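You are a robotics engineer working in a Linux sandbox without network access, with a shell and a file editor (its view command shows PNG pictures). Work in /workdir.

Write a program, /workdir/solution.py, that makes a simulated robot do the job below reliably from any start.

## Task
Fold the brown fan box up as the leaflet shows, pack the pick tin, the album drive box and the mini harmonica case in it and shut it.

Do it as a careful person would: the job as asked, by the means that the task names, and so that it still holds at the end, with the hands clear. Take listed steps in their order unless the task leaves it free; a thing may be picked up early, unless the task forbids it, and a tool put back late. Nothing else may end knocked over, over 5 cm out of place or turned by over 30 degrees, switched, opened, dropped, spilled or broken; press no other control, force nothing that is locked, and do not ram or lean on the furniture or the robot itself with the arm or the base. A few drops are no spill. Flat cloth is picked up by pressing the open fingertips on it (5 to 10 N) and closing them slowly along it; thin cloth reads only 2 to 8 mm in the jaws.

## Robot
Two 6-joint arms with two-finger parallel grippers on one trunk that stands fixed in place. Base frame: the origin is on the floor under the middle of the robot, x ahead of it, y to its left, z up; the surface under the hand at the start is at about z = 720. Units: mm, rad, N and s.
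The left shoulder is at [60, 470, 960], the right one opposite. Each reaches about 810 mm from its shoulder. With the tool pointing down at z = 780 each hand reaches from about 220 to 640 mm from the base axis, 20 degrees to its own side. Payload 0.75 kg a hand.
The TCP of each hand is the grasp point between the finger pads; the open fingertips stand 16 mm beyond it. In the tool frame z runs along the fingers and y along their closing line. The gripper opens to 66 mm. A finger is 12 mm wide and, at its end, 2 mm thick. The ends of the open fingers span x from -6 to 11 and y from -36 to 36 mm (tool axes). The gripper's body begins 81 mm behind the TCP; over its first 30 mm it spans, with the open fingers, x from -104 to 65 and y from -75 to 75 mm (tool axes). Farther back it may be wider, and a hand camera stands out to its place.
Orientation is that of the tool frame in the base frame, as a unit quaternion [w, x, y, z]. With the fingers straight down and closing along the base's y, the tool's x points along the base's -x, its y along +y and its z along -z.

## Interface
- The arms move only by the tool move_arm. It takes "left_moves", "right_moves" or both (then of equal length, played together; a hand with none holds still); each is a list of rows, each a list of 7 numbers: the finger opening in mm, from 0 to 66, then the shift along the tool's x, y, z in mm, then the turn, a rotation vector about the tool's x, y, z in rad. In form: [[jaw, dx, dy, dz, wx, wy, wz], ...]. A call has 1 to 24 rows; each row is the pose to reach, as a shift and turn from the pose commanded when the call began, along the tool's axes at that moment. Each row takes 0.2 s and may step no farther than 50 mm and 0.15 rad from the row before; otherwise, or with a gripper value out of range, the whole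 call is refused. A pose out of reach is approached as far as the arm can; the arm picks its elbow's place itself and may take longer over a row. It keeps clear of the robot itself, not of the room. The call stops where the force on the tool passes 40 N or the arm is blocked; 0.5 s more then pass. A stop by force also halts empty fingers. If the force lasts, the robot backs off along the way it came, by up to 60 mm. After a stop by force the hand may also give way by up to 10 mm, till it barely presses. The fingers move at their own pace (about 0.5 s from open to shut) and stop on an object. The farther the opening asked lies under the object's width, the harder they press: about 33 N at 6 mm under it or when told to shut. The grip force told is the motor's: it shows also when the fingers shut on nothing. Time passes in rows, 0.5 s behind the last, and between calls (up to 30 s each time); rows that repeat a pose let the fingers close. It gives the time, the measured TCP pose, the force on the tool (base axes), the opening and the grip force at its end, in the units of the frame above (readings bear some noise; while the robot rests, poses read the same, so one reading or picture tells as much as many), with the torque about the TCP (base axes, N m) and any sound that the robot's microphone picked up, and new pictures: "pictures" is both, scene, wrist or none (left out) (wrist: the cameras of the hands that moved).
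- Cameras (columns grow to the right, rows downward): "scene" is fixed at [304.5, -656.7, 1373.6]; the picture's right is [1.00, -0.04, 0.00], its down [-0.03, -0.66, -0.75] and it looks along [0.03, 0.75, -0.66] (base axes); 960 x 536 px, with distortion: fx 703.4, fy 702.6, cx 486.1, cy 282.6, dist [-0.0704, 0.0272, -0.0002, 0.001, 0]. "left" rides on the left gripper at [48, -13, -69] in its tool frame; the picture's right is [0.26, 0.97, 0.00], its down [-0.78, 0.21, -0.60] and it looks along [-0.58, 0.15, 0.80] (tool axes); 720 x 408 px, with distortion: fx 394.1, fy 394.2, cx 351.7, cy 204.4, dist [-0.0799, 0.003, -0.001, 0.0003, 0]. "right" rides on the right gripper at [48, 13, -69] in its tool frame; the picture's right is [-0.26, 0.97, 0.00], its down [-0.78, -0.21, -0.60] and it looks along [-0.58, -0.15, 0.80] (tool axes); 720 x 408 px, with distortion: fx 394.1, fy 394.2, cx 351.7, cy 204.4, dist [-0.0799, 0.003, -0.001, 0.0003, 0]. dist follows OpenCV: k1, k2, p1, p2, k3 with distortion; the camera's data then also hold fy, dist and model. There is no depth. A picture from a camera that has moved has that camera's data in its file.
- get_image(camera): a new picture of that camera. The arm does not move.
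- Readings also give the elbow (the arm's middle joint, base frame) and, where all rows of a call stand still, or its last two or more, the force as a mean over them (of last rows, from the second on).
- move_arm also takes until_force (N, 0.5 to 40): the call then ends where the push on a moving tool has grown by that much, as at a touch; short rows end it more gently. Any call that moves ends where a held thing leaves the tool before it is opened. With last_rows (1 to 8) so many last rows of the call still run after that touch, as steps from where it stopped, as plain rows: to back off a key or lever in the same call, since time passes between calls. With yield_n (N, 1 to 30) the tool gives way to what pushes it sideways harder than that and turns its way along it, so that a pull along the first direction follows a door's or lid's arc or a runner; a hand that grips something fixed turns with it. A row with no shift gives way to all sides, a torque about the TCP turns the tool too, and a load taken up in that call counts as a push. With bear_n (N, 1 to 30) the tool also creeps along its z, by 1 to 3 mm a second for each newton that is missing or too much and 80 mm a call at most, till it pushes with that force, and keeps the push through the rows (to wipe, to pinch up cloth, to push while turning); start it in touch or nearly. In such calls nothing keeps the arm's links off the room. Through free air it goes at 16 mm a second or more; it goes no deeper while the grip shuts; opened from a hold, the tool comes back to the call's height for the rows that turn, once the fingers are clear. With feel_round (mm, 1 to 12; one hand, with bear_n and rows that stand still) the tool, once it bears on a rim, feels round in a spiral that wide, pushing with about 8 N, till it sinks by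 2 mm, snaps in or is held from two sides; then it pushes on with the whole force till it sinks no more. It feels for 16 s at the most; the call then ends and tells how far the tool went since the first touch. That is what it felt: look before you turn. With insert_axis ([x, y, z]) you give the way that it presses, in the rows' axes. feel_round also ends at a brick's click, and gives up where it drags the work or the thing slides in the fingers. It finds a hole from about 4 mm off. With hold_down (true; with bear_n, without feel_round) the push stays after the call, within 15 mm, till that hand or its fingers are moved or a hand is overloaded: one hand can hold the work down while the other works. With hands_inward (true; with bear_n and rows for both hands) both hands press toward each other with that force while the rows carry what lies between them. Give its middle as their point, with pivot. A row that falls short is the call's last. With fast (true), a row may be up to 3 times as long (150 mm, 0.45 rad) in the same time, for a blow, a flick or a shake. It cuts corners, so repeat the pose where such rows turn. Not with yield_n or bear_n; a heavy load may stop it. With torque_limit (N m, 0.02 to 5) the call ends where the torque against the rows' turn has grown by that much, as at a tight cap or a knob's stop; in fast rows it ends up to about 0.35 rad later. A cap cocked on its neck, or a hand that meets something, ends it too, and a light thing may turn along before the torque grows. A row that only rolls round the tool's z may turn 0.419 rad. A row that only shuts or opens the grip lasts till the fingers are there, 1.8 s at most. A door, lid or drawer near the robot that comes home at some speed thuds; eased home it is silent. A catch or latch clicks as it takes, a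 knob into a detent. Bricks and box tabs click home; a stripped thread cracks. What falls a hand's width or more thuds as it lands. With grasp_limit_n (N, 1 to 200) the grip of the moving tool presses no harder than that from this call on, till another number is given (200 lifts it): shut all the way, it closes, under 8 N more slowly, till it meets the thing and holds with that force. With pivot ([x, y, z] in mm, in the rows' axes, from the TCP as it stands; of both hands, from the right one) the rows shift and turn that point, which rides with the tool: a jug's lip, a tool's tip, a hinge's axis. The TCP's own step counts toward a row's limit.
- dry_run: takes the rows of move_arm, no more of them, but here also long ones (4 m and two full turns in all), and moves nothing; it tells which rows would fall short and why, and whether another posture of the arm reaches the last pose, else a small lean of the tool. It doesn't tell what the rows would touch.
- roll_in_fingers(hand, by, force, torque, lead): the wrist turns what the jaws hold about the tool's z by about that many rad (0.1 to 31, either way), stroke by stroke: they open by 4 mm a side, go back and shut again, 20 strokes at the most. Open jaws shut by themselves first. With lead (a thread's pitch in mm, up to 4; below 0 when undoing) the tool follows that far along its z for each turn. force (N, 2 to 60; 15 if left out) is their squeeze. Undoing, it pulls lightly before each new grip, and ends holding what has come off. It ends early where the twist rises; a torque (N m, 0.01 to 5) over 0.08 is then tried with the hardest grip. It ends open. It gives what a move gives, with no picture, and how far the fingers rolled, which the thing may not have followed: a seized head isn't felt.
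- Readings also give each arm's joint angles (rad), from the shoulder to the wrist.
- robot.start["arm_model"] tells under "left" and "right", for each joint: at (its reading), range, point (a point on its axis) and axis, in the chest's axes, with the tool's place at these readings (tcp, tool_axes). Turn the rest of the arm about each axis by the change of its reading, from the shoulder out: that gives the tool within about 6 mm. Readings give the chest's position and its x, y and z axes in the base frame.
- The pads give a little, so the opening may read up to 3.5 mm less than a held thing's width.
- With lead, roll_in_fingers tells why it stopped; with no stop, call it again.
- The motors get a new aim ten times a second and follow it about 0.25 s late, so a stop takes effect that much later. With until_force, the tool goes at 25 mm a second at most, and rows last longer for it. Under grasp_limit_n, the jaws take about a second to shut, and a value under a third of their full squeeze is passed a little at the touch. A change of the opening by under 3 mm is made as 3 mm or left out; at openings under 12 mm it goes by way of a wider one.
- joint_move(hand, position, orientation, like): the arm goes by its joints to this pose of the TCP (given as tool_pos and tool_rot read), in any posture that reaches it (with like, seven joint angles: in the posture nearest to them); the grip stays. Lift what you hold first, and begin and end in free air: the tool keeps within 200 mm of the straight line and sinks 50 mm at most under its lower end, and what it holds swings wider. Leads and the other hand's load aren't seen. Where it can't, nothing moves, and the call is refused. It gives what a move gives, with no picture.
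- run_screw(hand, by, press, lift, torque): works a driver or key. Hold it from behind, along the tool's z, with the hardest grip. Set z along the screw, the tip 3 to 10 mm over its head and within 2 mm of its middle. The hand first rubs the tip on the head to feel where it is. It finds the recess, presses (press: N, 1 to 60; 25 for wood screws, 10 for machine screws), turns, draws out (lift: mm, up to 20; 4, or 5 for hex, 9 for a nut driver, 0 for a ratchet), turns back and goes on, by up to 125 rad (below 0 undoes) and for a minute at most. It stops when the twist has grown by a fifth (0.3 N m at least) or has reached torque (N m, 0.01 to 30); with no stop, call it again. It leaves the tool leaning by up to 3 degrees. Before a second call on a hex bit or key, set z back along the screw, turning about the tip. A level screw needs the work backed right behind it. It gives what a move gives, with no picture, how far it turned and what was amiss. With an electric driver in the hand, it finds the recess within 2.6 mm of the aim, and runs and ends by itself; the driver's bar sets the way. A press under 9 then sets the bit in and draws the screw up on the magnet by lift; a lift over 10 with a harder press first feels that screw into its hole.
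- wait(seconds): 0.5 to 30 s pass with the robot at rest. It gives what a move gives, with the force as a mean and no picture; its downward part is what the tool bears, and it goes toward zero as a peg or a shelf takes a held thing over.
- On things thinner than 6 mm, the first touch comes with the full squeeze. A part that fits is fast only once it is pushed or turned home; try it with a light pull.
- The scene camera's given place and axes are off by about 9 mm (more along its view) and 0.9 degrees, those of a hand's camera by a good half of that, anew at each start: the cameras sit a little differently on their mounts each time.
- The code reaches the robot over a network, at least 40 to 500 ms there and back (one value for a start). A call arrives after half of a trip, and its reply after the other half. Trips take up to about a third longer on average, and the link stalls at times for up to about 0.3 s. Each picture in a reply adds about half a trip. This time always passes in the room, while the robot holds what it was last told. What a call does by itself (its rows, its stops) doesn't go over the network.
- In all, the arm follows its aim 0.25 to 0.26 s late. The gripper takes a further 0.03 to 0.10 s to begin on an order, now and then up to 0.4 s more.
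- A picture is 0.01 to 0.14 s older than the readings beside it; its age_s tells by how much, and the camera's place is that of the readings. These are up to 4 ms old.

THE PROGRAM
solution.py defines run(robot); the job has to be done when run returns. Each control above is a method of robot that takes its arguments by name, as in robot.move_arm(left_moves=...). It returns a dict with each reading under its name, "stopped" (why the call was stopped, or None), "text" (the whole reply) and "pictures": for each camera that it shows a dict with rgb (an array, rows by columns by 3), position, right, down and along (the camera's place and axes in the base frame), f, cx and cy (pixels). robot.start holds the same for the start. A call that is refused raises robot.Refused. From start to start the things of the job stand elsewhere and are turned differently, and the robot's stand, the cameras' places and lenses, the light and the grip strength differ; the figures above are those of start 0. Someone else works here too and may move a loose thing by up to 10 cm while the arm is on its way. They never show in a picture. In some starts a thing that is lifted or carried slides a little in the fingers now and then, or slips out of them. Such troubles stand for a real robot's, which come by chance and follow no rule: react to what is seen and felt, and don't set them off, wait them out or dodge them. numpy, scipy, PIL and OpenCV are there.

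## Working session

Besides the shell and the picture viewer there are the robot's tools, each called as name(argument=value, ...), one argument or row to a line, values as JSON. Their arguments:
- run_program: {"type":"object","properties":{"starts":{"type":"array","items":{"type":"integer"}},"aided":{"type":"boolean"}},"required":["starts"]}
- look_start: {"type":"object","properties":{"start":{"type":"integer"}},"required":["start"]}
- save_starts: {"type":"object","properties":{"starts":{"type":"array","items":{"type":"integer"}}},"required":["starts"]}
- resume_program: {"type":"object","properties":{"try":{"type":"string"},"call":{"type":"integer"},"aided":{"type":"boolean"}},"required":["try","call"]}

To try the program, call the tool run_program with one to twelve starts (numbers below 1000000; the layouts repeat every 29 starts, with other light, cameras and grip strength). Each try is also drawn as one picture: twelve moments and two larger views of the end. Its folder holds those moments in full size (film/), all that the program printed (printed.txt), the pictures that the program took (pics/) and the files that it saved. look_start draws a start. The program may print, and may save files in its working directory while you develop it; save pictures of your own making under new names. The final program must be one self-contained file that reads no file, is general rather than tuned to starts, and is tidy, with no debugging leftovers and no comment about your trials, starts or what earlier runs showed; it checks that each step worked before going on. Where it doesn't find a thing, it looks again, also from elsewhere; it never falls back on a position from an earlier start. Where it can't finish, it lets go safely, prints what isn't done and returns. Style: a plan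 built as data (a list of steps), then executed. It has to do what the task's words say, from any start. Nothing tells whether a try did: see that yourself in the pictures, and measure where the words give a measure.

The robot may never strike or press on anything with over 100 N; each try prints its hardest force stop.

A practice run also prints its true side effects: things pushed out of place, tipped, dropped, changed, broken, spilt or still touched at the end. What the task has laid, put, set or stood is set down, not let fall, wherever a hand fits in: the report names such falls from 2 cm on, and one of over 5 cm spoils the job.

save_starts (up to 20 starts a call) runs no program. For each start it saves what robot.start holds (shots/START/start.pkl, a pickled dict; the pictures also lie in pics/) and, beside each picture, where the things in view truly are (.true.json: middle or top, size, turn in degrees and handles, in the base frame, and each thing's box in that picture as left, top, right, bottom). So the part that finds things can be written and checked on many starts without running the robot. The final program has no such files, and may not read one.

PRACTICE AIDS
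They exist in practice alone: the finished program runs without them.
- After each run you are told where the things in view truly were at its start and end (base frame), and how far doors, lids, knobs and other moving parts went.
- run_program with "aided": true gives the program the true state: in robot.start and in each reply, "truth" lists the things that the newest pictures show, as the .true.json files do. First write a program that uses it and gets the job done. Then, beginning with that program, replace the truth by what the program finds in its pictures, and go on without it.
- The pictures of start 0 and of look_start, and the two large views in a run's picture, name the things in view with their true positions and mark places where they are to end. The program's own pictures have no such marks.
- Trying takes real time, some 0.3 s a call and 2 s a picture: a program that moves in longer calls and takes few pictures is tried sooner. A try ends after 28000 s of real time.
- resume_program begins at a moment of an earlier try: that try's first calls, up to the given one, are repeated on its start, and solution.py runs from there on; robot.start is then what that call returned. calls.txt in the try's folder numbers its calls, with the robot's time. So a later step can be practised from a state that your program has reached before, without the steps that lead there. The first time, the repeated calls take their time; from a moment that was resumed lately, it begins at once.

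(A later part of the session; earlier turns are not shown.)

View /tmp/leaf.png

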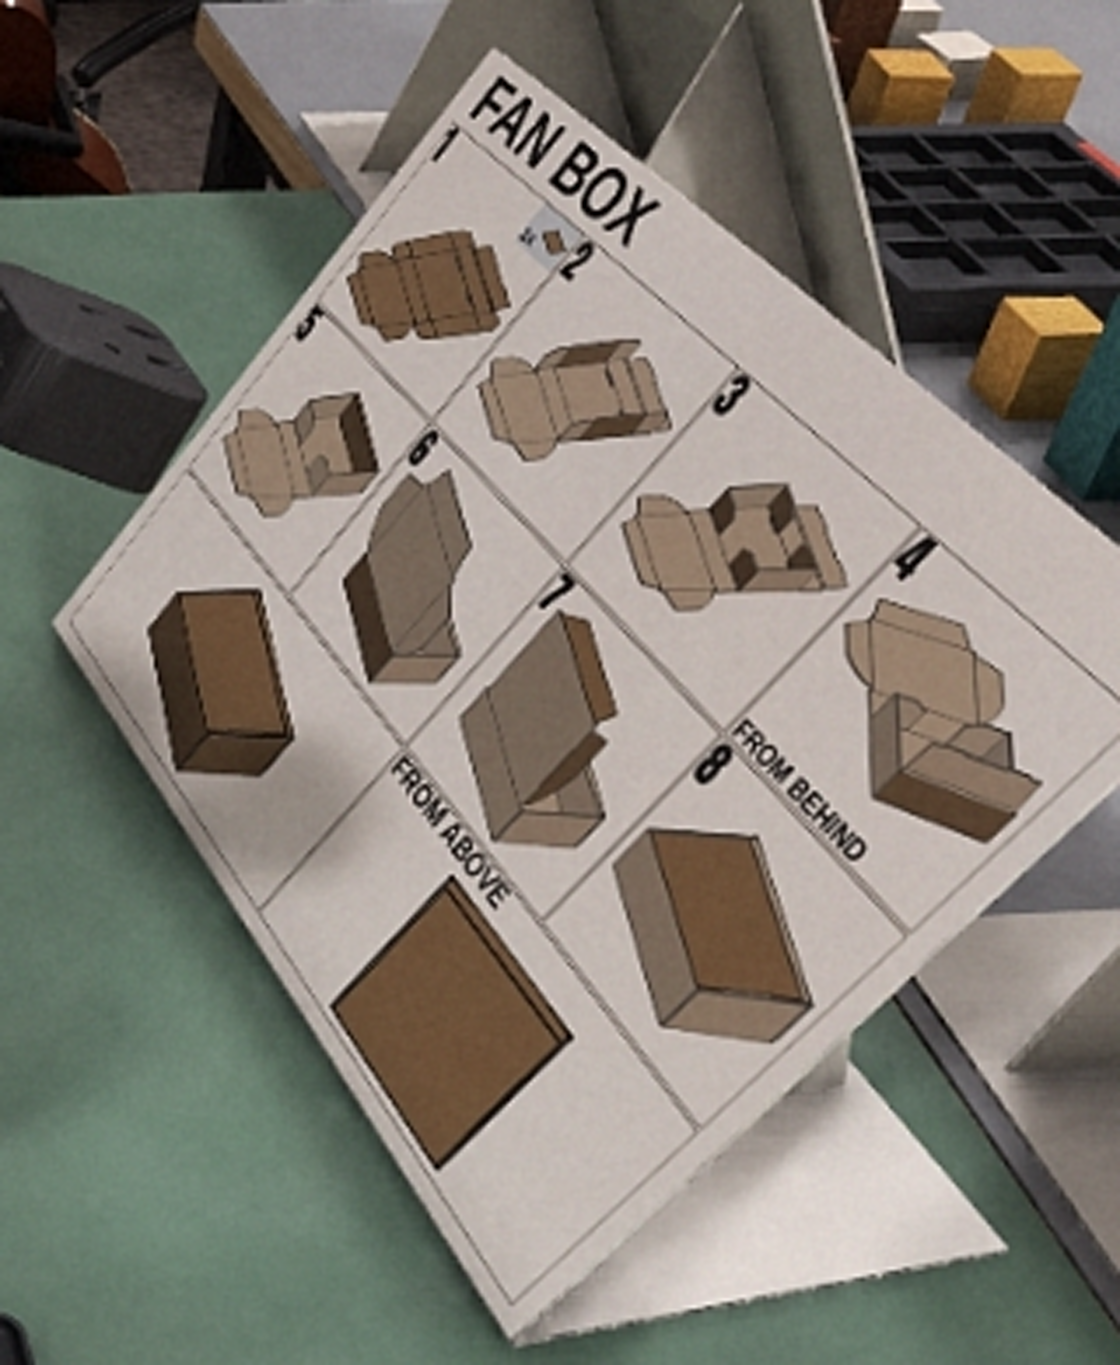

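View /tmp/m0.png

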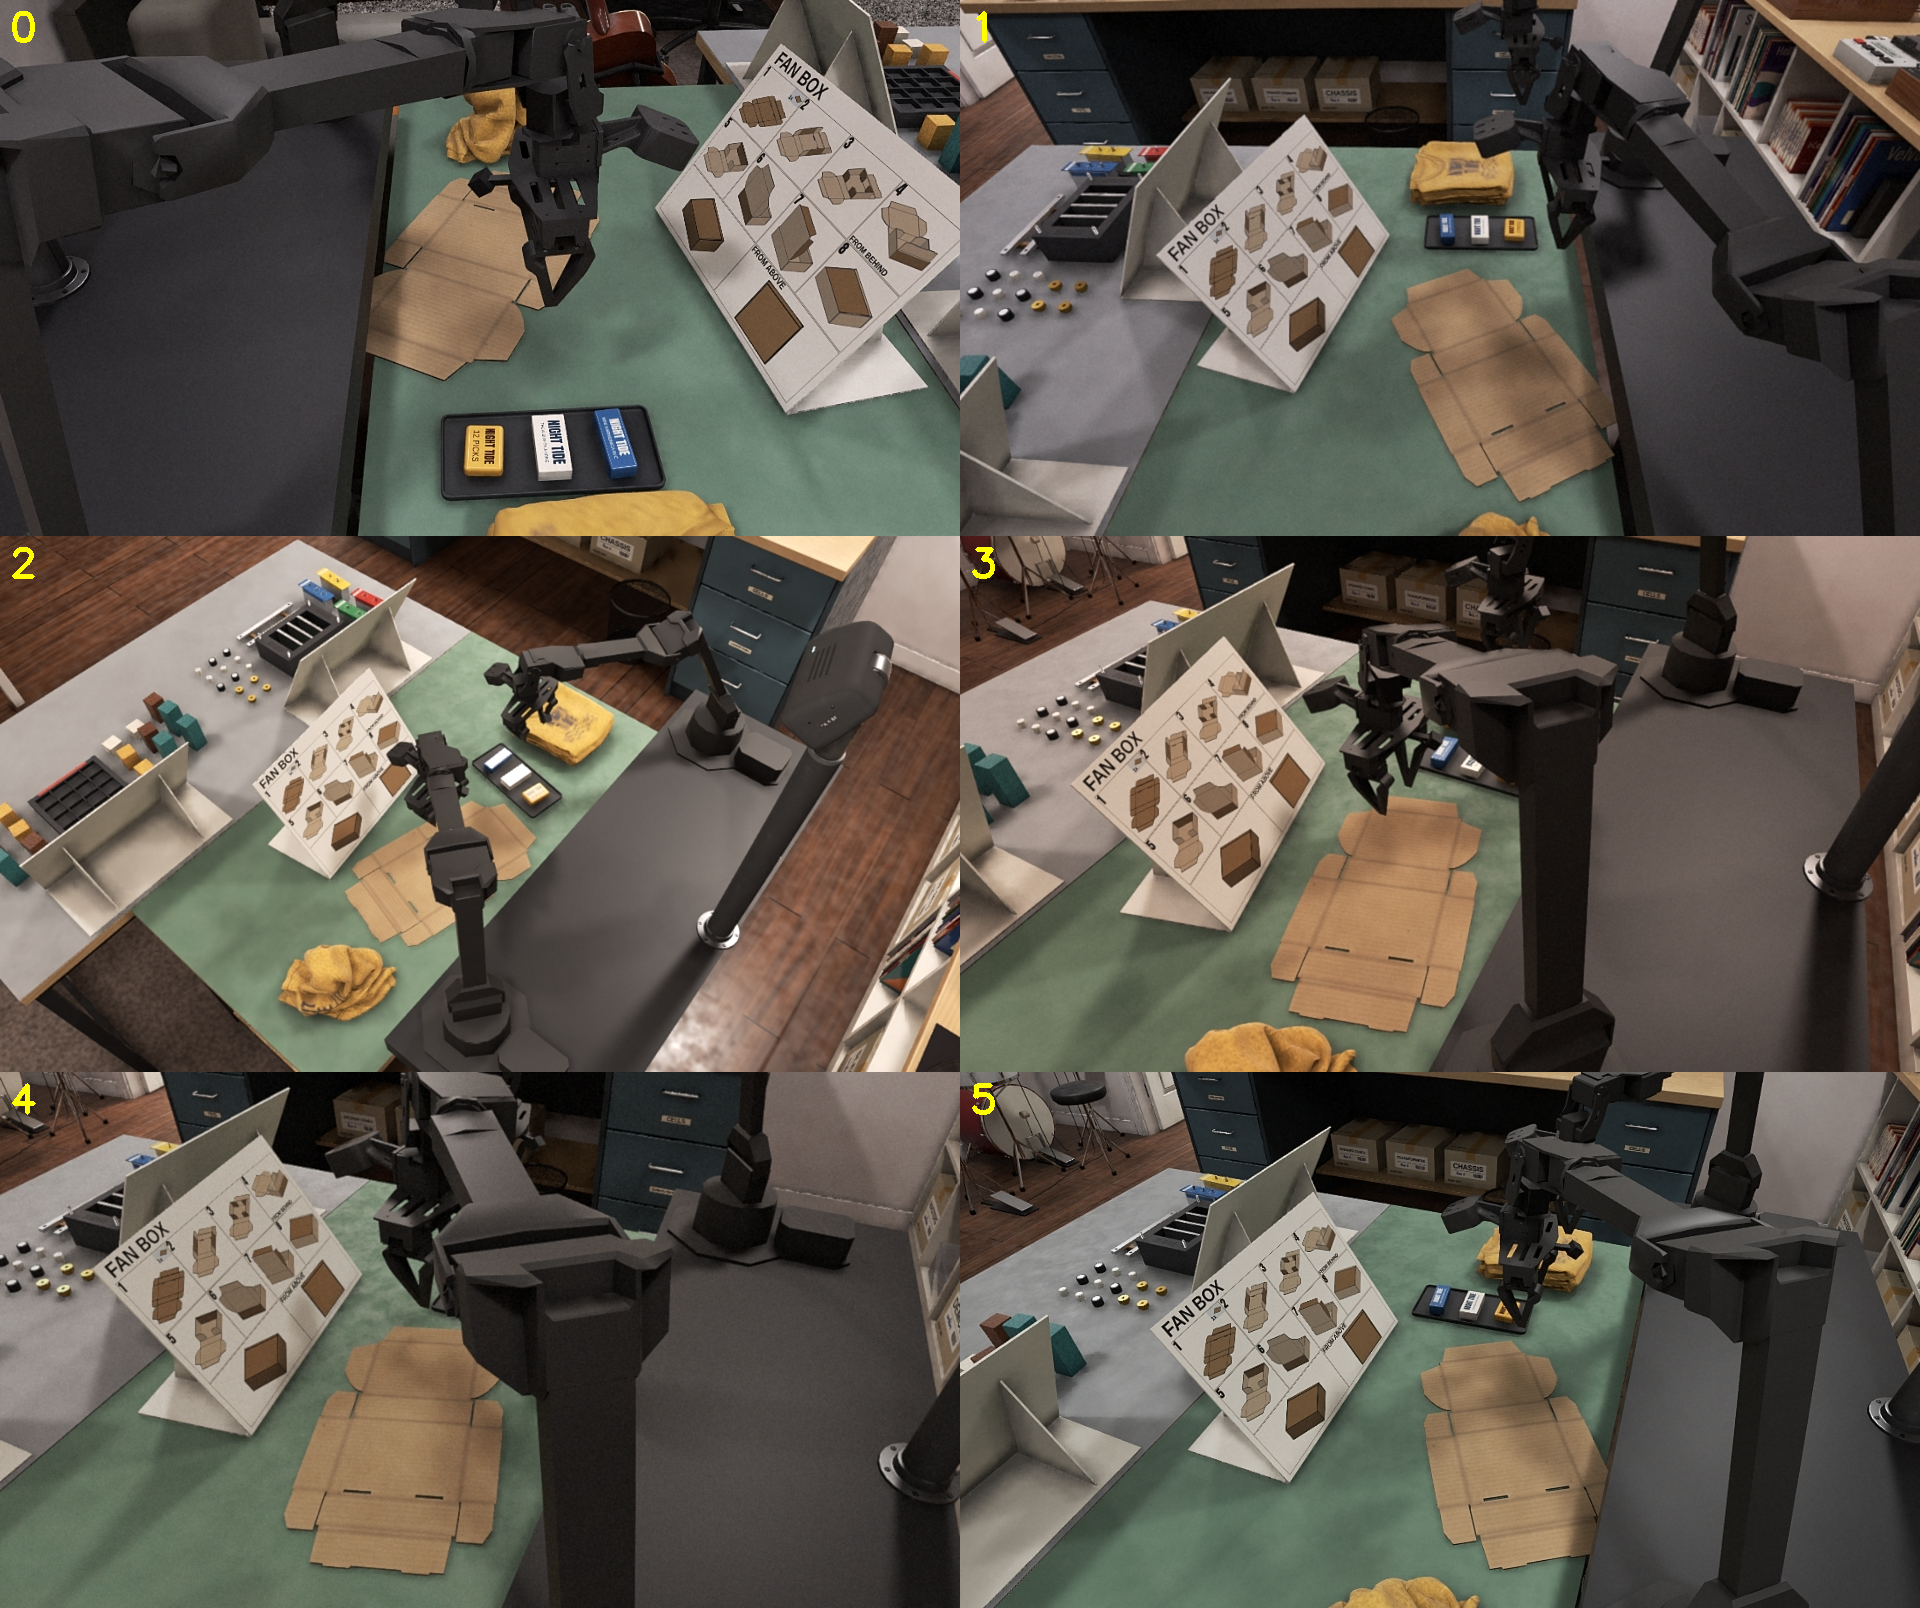

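View /tmp/m12.png

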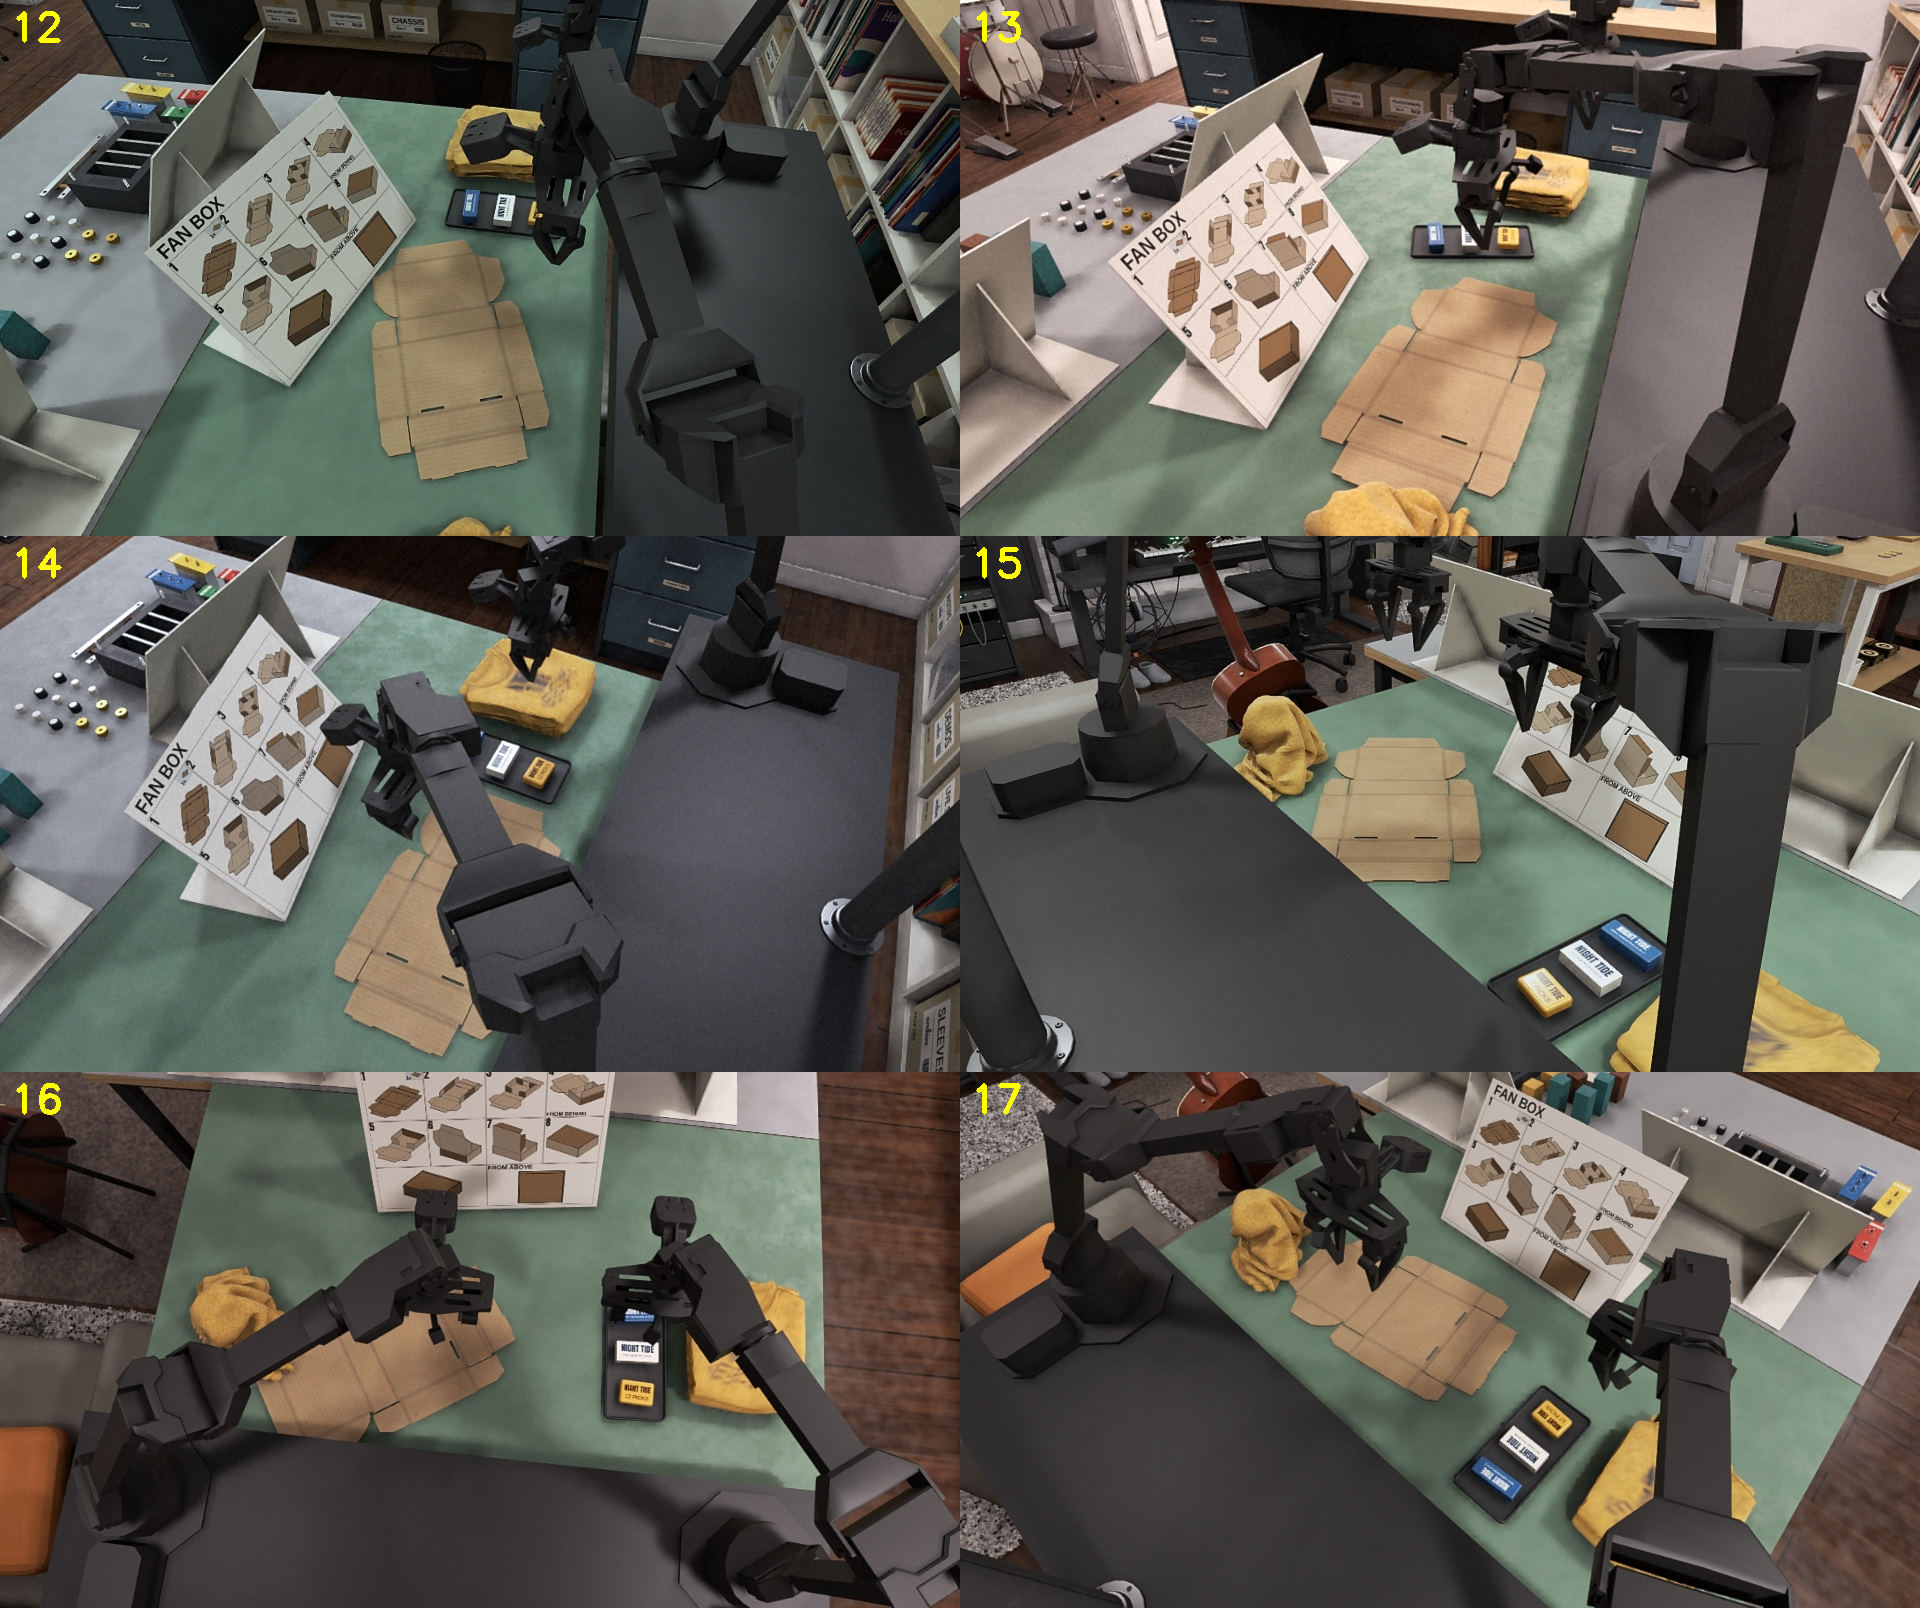

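View /tmp/m24.png

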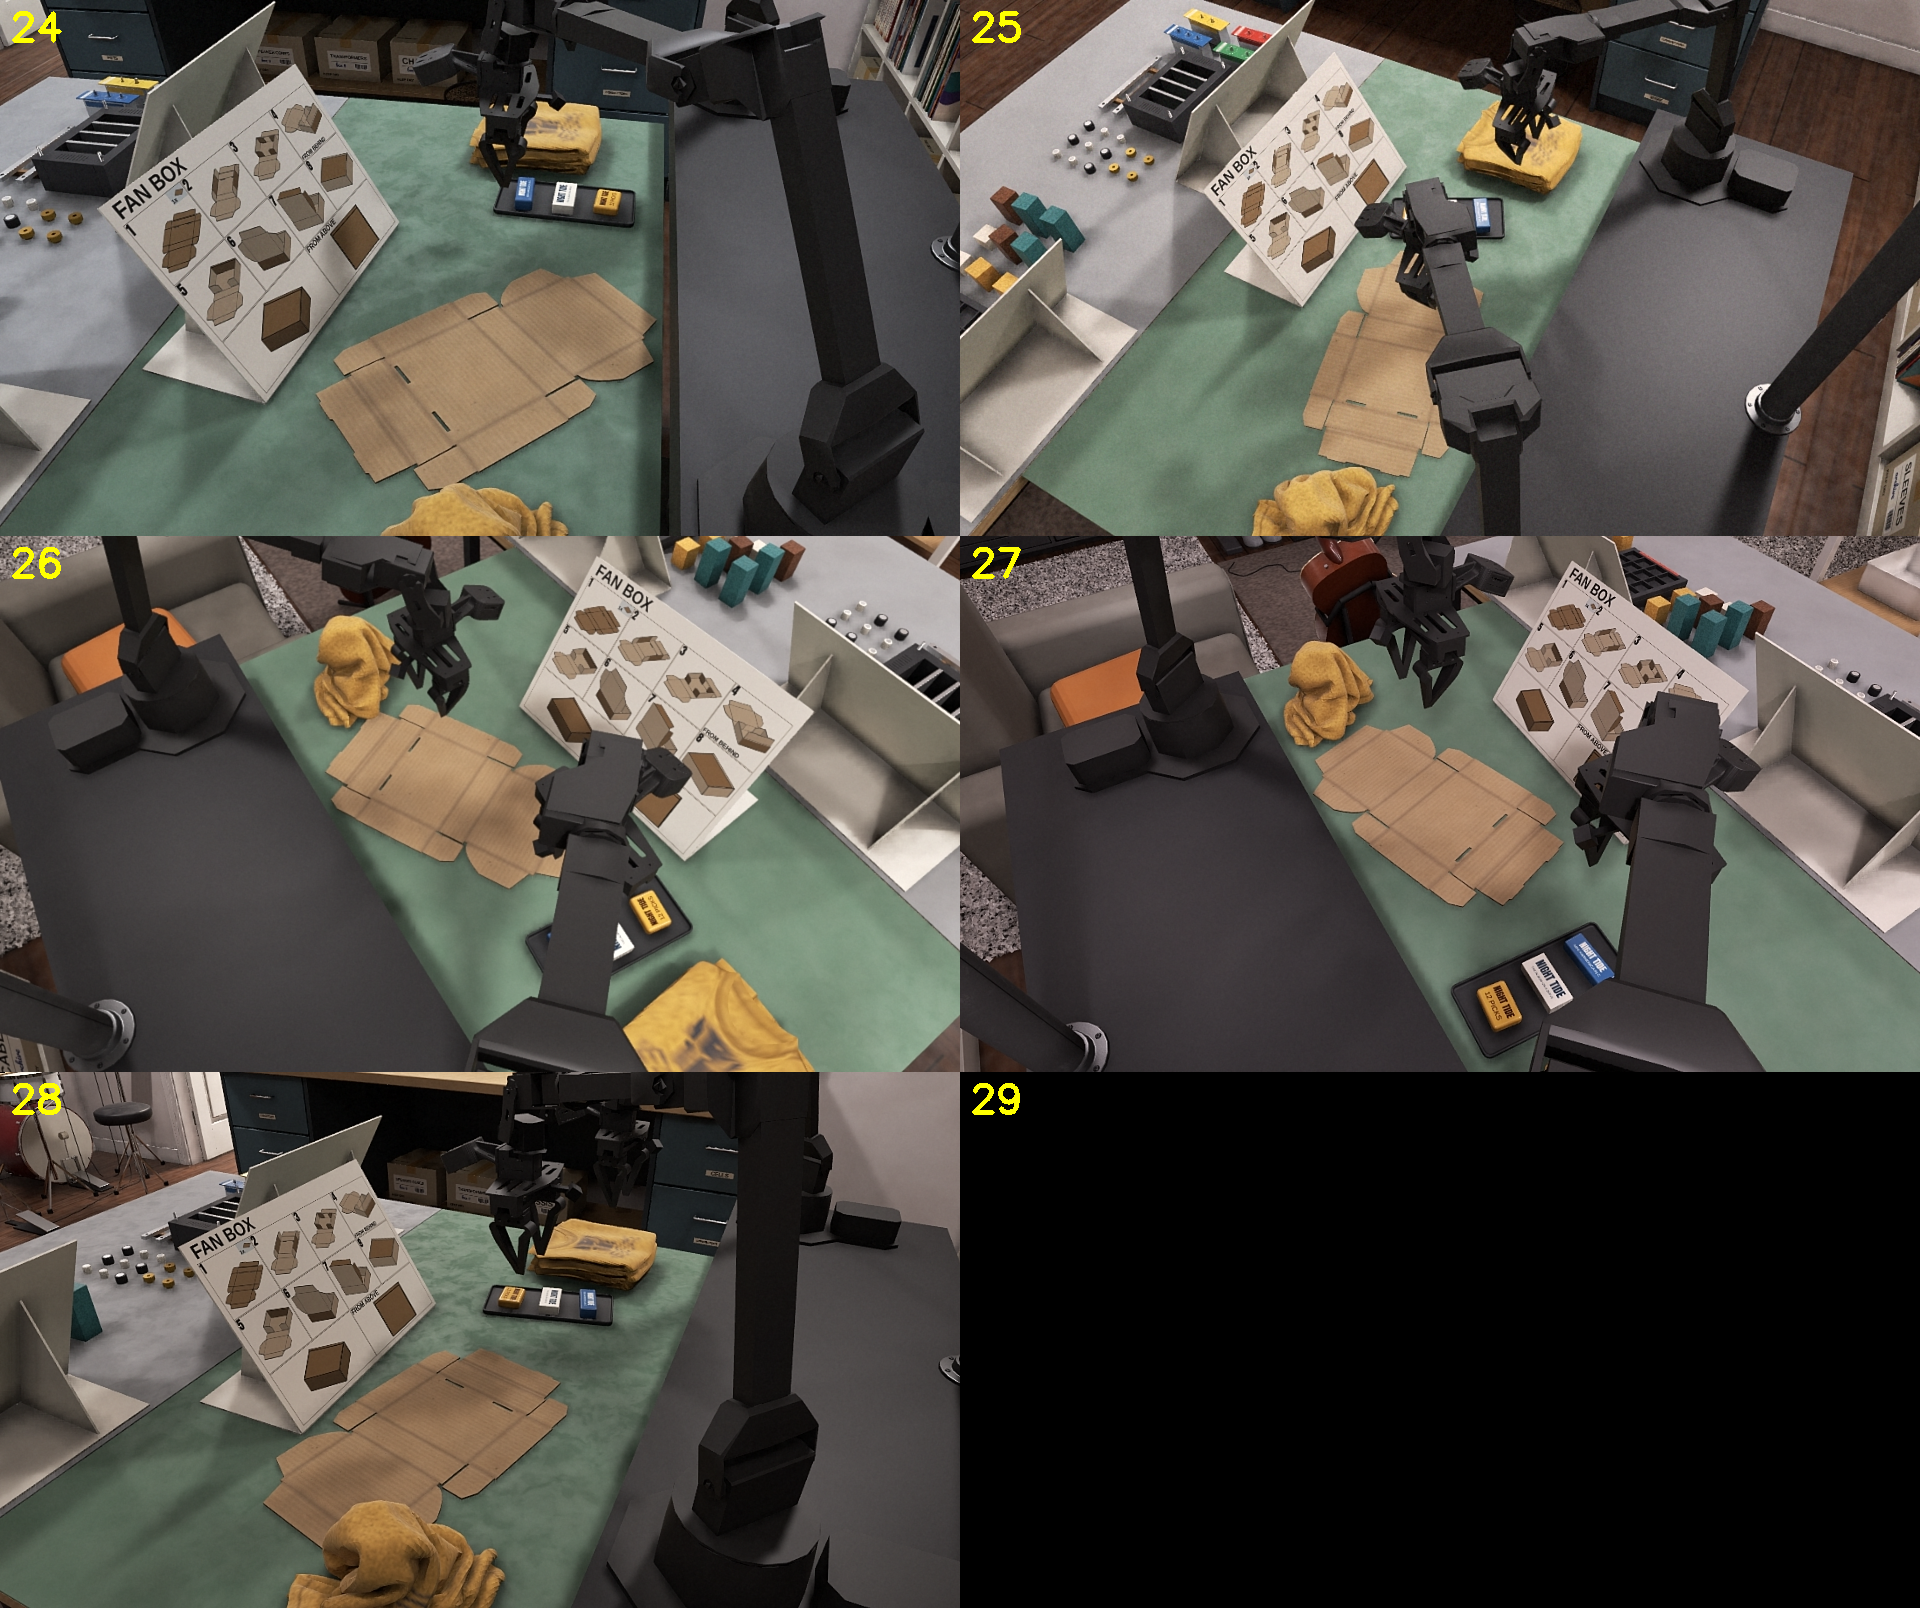

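```bash
cd /workdir; python3 - <<'E'
import json,pickle,numpy as np,collections
acc=collections.defaultdict(list)
names=collections.Counter()
for s in range(29):
    T={}
    for c in ['scene','left','right']:
        for t in json.load(open(f'shots/{s}/pics/000_{c}.true.json'))['things']:
            T.setdefault(t['name'],t)
    for n in T: names[n]+=1
    b=T['brown fan box']; y=np.radians(b['yaw']); R=np.array([[np.cos(y),-np.sin(y),0],[np.sin(y),np.cos(y),0],[0,0,1]]); c=np.array(b['centre']); c[2]=720
    for n,t in T.items():
        if n.startswith('brown') and 'pivot' in t:
            acc[n].append(np.r_[R.T@(np.array(t['centre'])-c),R.T@(np.array(t['pivot'])-c),R.T@np.array(t['axis']),R.T@(np.array(t.get('handles',[c])[0])-c),t['now'],t['shut_open']])
        if n.endswith('inside'): acc[n].append(R.T@(np.array(t['top'])-c))
np.set_printoptions(precision=1,suppress=True,linewidth=200)
for n,v in acc.items(): print(n,len(v),np.mean(v,0))
print(names)
for s in range(29):
    T={}
    for c in ['scene','left','right']:
        for t in json.load(open(f'shots/{s}/pics/000_{c}.true.json'))['things']:
            T.setdefault(t['name'],t)
    print(s,[(n[:8],t['centre'],t.get('size'),t.get('yaw')) for n,t in T.items() if not n.startswith('brown') and not n.startswith('folded') and not n.startswith('merch')])
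E
```

```text
brown fan box inside 28 [0.1 1.7 3. ]
brown fan box back wall 29 [ 0.1 93.3  1.1  0.  69.2  1.1  1.  -0.   0.   0.   0.   0.   0.  90.   0. ]
brown fan box left lid wing 10 [ -99.6  184.5    1.   -81.6  181.6    1.     0.     1.     0.  -113.6  195.6    1.     0.    90.     0. ]
brown fan box right back ear 17 [110.6  92.8   1.1 111.3  65.6   1.1   1.   -0.    0.  106.3 113.1   1.1   0.   90.    0. ]
brown fan box left back ear 24 [-110.4   92.7    1.1 -111.2   65.7    1.2    1.    -0.     0.  -100.8  113.3    1.1    0.    90.     0. ]
brown fan box right side 21 [110.7   0.    1.2  86.5   0.    1.2  -0.   -1.    0.    0.    0.    0.    0.   90.    0. ]
brown fan box left side 26 [-110.5    0.     1.2  -86.4    0.1    1.2    0.     1.     0.     0.     0.     0.     0.    90.     0. ]
brown fan box lid 19 [  0.2 181.4   1.1   0.2 117.2   1.    1.   -0.    0.    0.    0.    0.    0.   90.    0. ]
brown fan box front wall 24 [  0.1 -93.2   1.2   0.  -69.    1.2  -1.    0.    0.    0.    0.    0.    0.   90.    0. ]
brown fan box right front ear 14 [ 110.9  -94.6    1.3  111.5  -65.4    1.3   -1.     0.     0.   106.5 -117.5    1.3    0.    90.     0. ]
brown fan box wall top 18 [   0.1 -120.6    1.3    0.2 -117.     1.3   -1.    -0.     0.     0.     0.     0.     0.    90.     0. ]
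brown fan box inner wall 13 [   0.4 -147.5    1.2    0.3 -123.9    1.2   -1.    -0.     0.     0.3 -163.1    1.2    0.    90.     0. ]
brown fan box right lid wing 17 [100.1 184.3   1.1  82.2 181.5   1.   -0.   -1.    0.  114.2 195.5   1.1   0.   90.    0. ]
brown fan box lid flap 12 [  0.5 265.    1.    0.4 245.2   1.    1.   -0.    0.    0.4 277.3   1.    0.   90.    0. ]
brown fan box left front ear 15 [-110.3  -95.     1.3 -111.1  -65.9    1.3   -1.    -0.     0.  -100.4 -117.8    1.3    0.    90.     0. ]
Counter({'brown fan box': 29, 'album drive box': 29, 'mini harmonica case': 29, 'brown fan box back wall': 29, 'pick tin': 28, 'brown fan box inside': 28, 'merchandise tray': 26, 'brown fan box left side': 26, 'brown fan box left back ear': 24, 'brown fan box front wall': 24, 'brown fan box right side': 21, 'brown fan box lid': 19, 'brown fan box wall top': 18, 'brown fan box right back ear': 17, 'brown fan box right lid wing': 17, 'folded tour t-shirt': 15, 'brown fan box left front ear': 15, 'brown fan box right front ear': 14, 'brown fan box inner wall': 13, 'brown fan box lid flap': 12, 'brown fan box left lid wing': 10, 'tour t-shirt': 1})
0 [('pick tin', [312.0, -200.0, 732.0], [60.0, 42.0, 17.0], -94.0), ('album dr', [386.0, -200.0, 733.0], [75.0, 36.0, 18.0], -90.0), ('mini har', [456.0, -200.0, 734.0], [80.0, 30.0, 21.0], -86.0)]
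1 [('pick tin', [307.0, -354.0, 732.0], [60.0, 42.0, 17.0], -93.0), ('album dr', [381.0, -351.0, 733.0], [75.0, 36.0, 18.0], -88.0), ('mini har', [451.0, -349.0, 734.0], [80.0, 30.0, 21.0], -84.0)]
2 [('pick tin', [342.0, -114.0, 732.0], [60.0, 42.0, 17.0], -105.0), ('album dr', [415.0, -127.0, 733.0], [75.0, 36.0, 18.0], -100.0), ('mini har', [484.0, -140.0, 734.0], [80.0, 30.0, 21.0], -96.0)]
3 [('pick tin', [326.0, -153.0, 732.0], [60.0, 42.0, 17.0], -94.0), ('album dr', [400.0, -153.0, 733.0], [75.0, 36.0, 18.0], -90.0), ('mini har', [470.0, -153.0, 734.0], [80.0, 30.0, 21.0], -86.0)]
4 [('album dr', [400.0, -253.0, 733.0], [75.0, 36.0, 18.0], -90.0), ('mini har', [470.0, -253.0, 734.0], [80.0, 30.0, 21.0], -86.0)]
5 [('pick tin', [433.0, -182.0, 732.0], [60.0, 42.0, 17.0], -90.0), ('album dr', [506.0, -176.0, 733.0], [75.0, 36.0, 18.0], -85.0), ('mini har', [576.0, -170.0, 734.0], [80.0, 30.0, 21.0], -81.0)]
6 [('pick tin', [326.0, -203.0, 732.0], [60.0, 42.0, 17.0], -94.0), ('album dr', [400.0, -203.0, 733.0], [75.0, 36.0, 18.0], -90.0), ('mini har', [470.0, -203.0, 734.0], [80.0, 30.0, 21.0], -86.0)]
7 [('pick tin', [242.0, -301.0, 732.0], [60.0, 42.0, 17.0], -96.0), ('album dr', [316.0, -304.0, 733.0], [75.0, 36.0, 18.0], -92.0), ('mini har', [385.0, -306.0, 734.0], [80.0, 30.0, 21.0], -88.0)]
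8 [('pick tin', [289.0, -246.0, 732.0], [60.0, 42.0, 17.0], -95.0), ('album dr', [363.0, -247.0, 733.0], [75.0, 36.0, 18.0], -90.0), ('mini har', [433.0, -247.0, 734.0], [80.0, 30.0, 21.0], -86.0)]
9 [('pick tin', [371.0, -126.0, 732.0], [60.0, 42.0, 17.0], -98.0), ('album dr', [445.0, -131.0, 733.0], [75.0, 36.0, 18.0], -94.0), ('mini har', [515.0, -136.0, 734.0], [80.0, 30.0, 21.0], -89.0)]
10 [('pick tin', [328.0, -306.0, 732.0], [60.0, 42.0, 17.0], -91.0), ('album dr', [402.0, -302.0, 733.0], [75.0, 36.0, 18.0], -87.0), ('mini har', [472.0, -299.0, 734.0], [80.0, 30.0, 21.0], -83.0)]
11 [('pick tin', [276.0, -153.0, 732.0], [60.0, 42.0, 17.0], -94.0), ('album dr', [350.0, -153.0, 733.0], [75.0, 36.0, 18.0], -90.0), ('mini har', [420.0, -153.0, 734.0], [80.0, 30.0, 21.0], -86.0)]
12 [('pick tin', [321.0, -351.0, 732.0], [60.0, 42.0, 17.0], -93.0), ('album dr', [395.0, -350.0, 733.0], [75.0, 36.0, 18.0], -89.0), ('mini har', [465.0, -349.0, 734.0], [80.0, 30.0, 21.0], -85.0)]
13 [('pick tin', [416.0, -125.0, 732.0], [60.0, 42.0, 17.0], -74.0), ('album dr', [486.0, -99.0, 733.0], [75.0, 36.0, 18.0], -69.0), ('mini har', [551.0, -75.0, 734.0], [80.0, 30.0, 21.0], -65.0)]
14 [('pick tin', [326.0, -153.0, 732.0], [60.0, 42.0, 17.0], -94.0), ('album dr', [400.0, -153.0, 733.0], [75.0, 36.0, 18.0], -90.0), ('mini har', [470.0, -153.0, 734.0], [80.0, 30.0, 21.0], -86.0)]
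15 [('pick tin', [294.0, -181.0, 732.0], [60.0, 42.0, 17.0], -101.0), ('album dr', [368.0, -189.0, 733.0], [75.0, 36.0, 18.0], -96.0), ('mini har', [437.0, -197.0, 734.0], [80.0, 30.0, 21.0], -92.0)]
16 [('pick tin', [320.0, -311.0, 732.0], [60.0, 42.0, 17.0], -91.0), ('album dr', [394.0, -307.0, 733.0], [75.0, 36.0, 18.0], -87.0), ('mini har', [464.0, -304.0, 734.0], [80.0, 30.0, 21.0], -83.0)]
17 [('pick tin', [438.0, -224.0, 732.0], [60.0, 42.0, 17.0], 85.0), ('album dr', [364.0, -223.0, 733.0], [75.0, 36.0, 18.0], 89.0), ('mini har', [294.0, -222.0, 734.0], [80.0, 30.0, 21.0], 94.0)]
18 [('pick tin', [324.0, -153.0, 732.0], [60.0, 42.0, 17.0], -93.0), ('album dr', [398.0, -152.0, 733.0], [75.0, 36.0, 18.0], -89.0), ('mini har', [468.0, -150.0, 734.0], [80.0, 30.0, 21.0], -85.0)]
19 [('pick tin', [326.0, -153.0, 732.0], [60.0, 42.0, 17.0], -94.0), ('album dr', [400.0, -153.0, 733.0], [75.0, 36.0, 18.0], -90.0), ('mini har', [470.0, -153.0, 734.0], [80.0, 30.0, 21.0], -86.0)]
20 [('pick tin', [305.0, -157.0, 732.0], [60.0, 42.0, 17.0], -94.0), ('album dr', [379.0, -156.0, 733.0], [75.0, 36.0, 18.0], -89.0), ('mini har', [449.0, -155.0, 734.0], [80.0, 30.0, 21.0], -85.0)]
21 [('pick tin', [325.0, -300.0, 732.0], [60.0, 42.0, 17.0], -93.0), ('album dr', [399.0, -299.0, 733.0], [75.0, 36.0, 18.0], -89.0), ('mini har', [469.0, -297.0, 734.0], [80.0, 30.0, 21.0], -85.0)]
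22 [('pick tin', [325.0, -160.0, 732.0], [60.0, 42.0, 17.0], -89.0), ('album dr', [399.0, -153.0, 733.0], [75.0, 36.0, 18.0], -84.0), ('mini har', [468.0, -146.0, 734.0], [80.0, 30.0, 21.0], -80.0), ('tour t-s', [370.0, 562.0, 757.0], None, None)]
23 [('pick tin', [328.0, -153.0, 732.0], [60.0, 42.0, 17.0], -95.0), ('album dr', [402.0, -154.0, 733.0], [75.0, 36.0, 18.0], -90.0), ('mini har', [472.0, -154.0, 734.0], [80.0, 30.0, 21.0], -86.0)]
24 [('pick tin', [276.0, -204.0, 732.0], [60.0, 42.0, 17.0], -94.0), ('album dr', [350.0, -204.0, 733.0], [75.0, 36.0, 18.0], -90.0), ('mini har', [420.0, -203.0, 734.0], [80.0, 30.0, 21.0], -85.0)]
25 [('pick tin', [549.0, -166.0, 732.0], [60.0, 42.0, 17.0], 113.0), ('album dr', [483.0, -200.0, 733.0], [75.0, 36.0, 18.0], 117.0), ('mini har', [421.0, -232.0, 734.0], [80.0, 30.0, 21.0], 121.0)]
26 [('pick tin', [517.0, -233.0, 732.0], [60.0, 42.0, 17.0], 79.0), ('album dr', [444.0, -225.0, 733.0], [75.0, 36.0, 18.0], 84.0), ('mini har', [374.0, -217.0, 734.0], [80.0, 30.0, 21.0], 88.0)]
27 [('pick tin', [276.0, -145.0, 732.0], [60.0, 42.0, 17.0], -98.0), ('album dr', [350.0, -150.0, 733.0], [75.0, 36.0, 18.0], -94.0), ('mini har', [420.0, -155.0, 734.0], [80.0, 30.0, 21.0], -89.0)]
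28 [('pick tin', [518.0, -114.0, 732.0], [60.0, 42.0, 17.0], 100.0), ('album dr', [446.0, -133.0, 733.0], [75.0, 36.0, 18.0], 105.0), ('mini har', [378.0, -150.0, 734.0], [80.0, 30.0, 21.0], 109.0)]
```

```bash
mkdir -p /workdir/dev; cd /workdir/dev; cat > lib0.py <<'E'
import numpy as np, cv2, pickle, json
from scipy.spatial.transform import Rotation as Rot
np.set_printoptions(precision=1,suppress=True,linewidth=200)
def q2R(q): return Rot.from_quat([q[1],q[2],q[3],q[0]]).as_matrix()
def R2q(R):
    q=Rot.from_matrix(R).as_quat(); return [float(q[3]),float(q[0]),float(q[1]),float(q[2])]
def unit(v): v=np.array(v,float); return v/np.linalg.norm(v)
def frame(z,y=None,x=None):
    z=unit(z)
    if y is not None:
        y=np.array(y,float); y=unit(y-z*(y@z)); x=np.cross(y,z)
    else:
        x=np.array(x,float); x=unit(x-z*(x@z)); y=np.cross(z,x)
    return np.c_[x,y,z]
def Rz(a): return Rot.from_euler('z',a,degrees=True).as_matrix()
class Bot:
    def __init__(s,robot,cmd=None):
        s.r=robot; s.last=robot.start
        s.cmd={h:(np.array(s.last[h+'_tool_pos']),q2R(s.last[h+'_tool_rot'])) for h in('left','right')}
        s.jaw={h:min(66,s.last[h+'_width']) for h in('left','right')}
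        s.n=0
    def pose(s,h): return np.array(s.last[h+'_tool_pos']),q2R(s.last[h+'_tool_rot'])
    def jm(s,h,p,R,like=None):
        kw={} if like is None else dict(like=like)
        s.last=s.r.joint_move(hand=h,position=[float(v) for v in p],orientation=R2q(R),**kw)
        s.cmd[h]=(np.array(p,float),R); return s.last
    def go(s,h,way,step=30,astep=0.14,pictures='none',**kw):
        p,R=s.cmd[h]; j=s.jaw[h]; P=[]
        for w in way:
            p1=p if w[0] is None else np.array(w[0],float); R1=R if len(w)<2 or w[1] is None else w[1]; j1=w[2] if len(w)>2 else j
            rv=Rot.from_matrix(R.T@R1).as_rotvec()
            n=max(1,int(np.ceil(max(np.linalg.norm(p1-p)/step,np.linalg.norm(rv)/astep))))
            for i in range(1,n+1): P.append((p+(p1-p)*i/n,R@Rot.from_rotvec(rv*i/n).as_matrix(),j1))
            p,R,j=p1,R1,j1
        while P:
            C,P=P[:24],P[24:]
            p0,R0=s.cmd[h]
            rows=[[float(j),*map(float,R0.T@(p-p0)),*map(float,Rot.from_matrix(R0.T@R).as_rotvec())] for p,R,j in C]
            s.last=s.r.move_arm(**{h+'_moves':rows},pictures='none' if P else pictures,**kw)
            s.cmd[h]=C[-1][:2]; s.jaw[h]=C[-1][2]
            if s.last['stopped']:
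                print('STOP',h,s.last['stopped']); s.cmd[h]=s.pose(h); break
        return s.last
    def show(s,h,tag=''):
        p,R=s.pose(h); pc,Rc=s.cmd[h]
        print(tag,h,'t',s.last['time'],'p',p,'err',p-pc,'rot',np.degrees(Rot.from_matrix(R@Rc.T).as_rotvec()),'F',np.array(s.last[h+'_ft_force']),'w',s.last[h+'_width'],s.last[h+'_gripper_force'])
def truth(r):
    T={}
    t=r.get('truth')
    if isinstance(t,dict): t=t.get('things',t)
    for x in t or []: T.setdefault(x['name'].replace('brown fan box ',''),x)
    return T
E
cat > e1.py <<'E'
def run(robot):
    b=Bot(robot)
    print(robot.start.keys()); print(robot.start['truth'])
    print([m for m in dir(robot) if not m.startswith('__')])
    D=frame([0,0,-1],y=[0,1,0])
    # leaflet
    r=b.go('right',[([330,-350,1000],D)]); b.show('right')
    R=frame([1,0,0.15],y=[0,1,0])
    r=b.go('left',[([480,60,980],R)],pictures='both'); b.show('left'); print(r['text']); print(r['truth'])
    R=frame([-0.5,0,-0.8],y=[0,1,0])
    for p in ([330,250,950],[330,120,950],[330,0,950],[400,180,800]):
        r=b.go('left',[(p,R)],pictures='wrist'); b.show('left')
    r=b.go('left',[([400,0,900],D)]); b.show('left')
    r=b.go('left',[(None,D,0),(None,D,0),(None,D,0)],pictures='wrist'); b.show('left')
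    r=b.go('left',[([380,20,850],frame([0,-1,0],y=[1,0,0]),66)]); b.show('left')
    r=b.go('right',[([380,-200,850],frame([0,1,-0.4],y=[-1,0,0]),66)],pictures='both'); b.show('right')
E
cat lib0.py e1.py > ../solution.py
```

```text
(no output)
```

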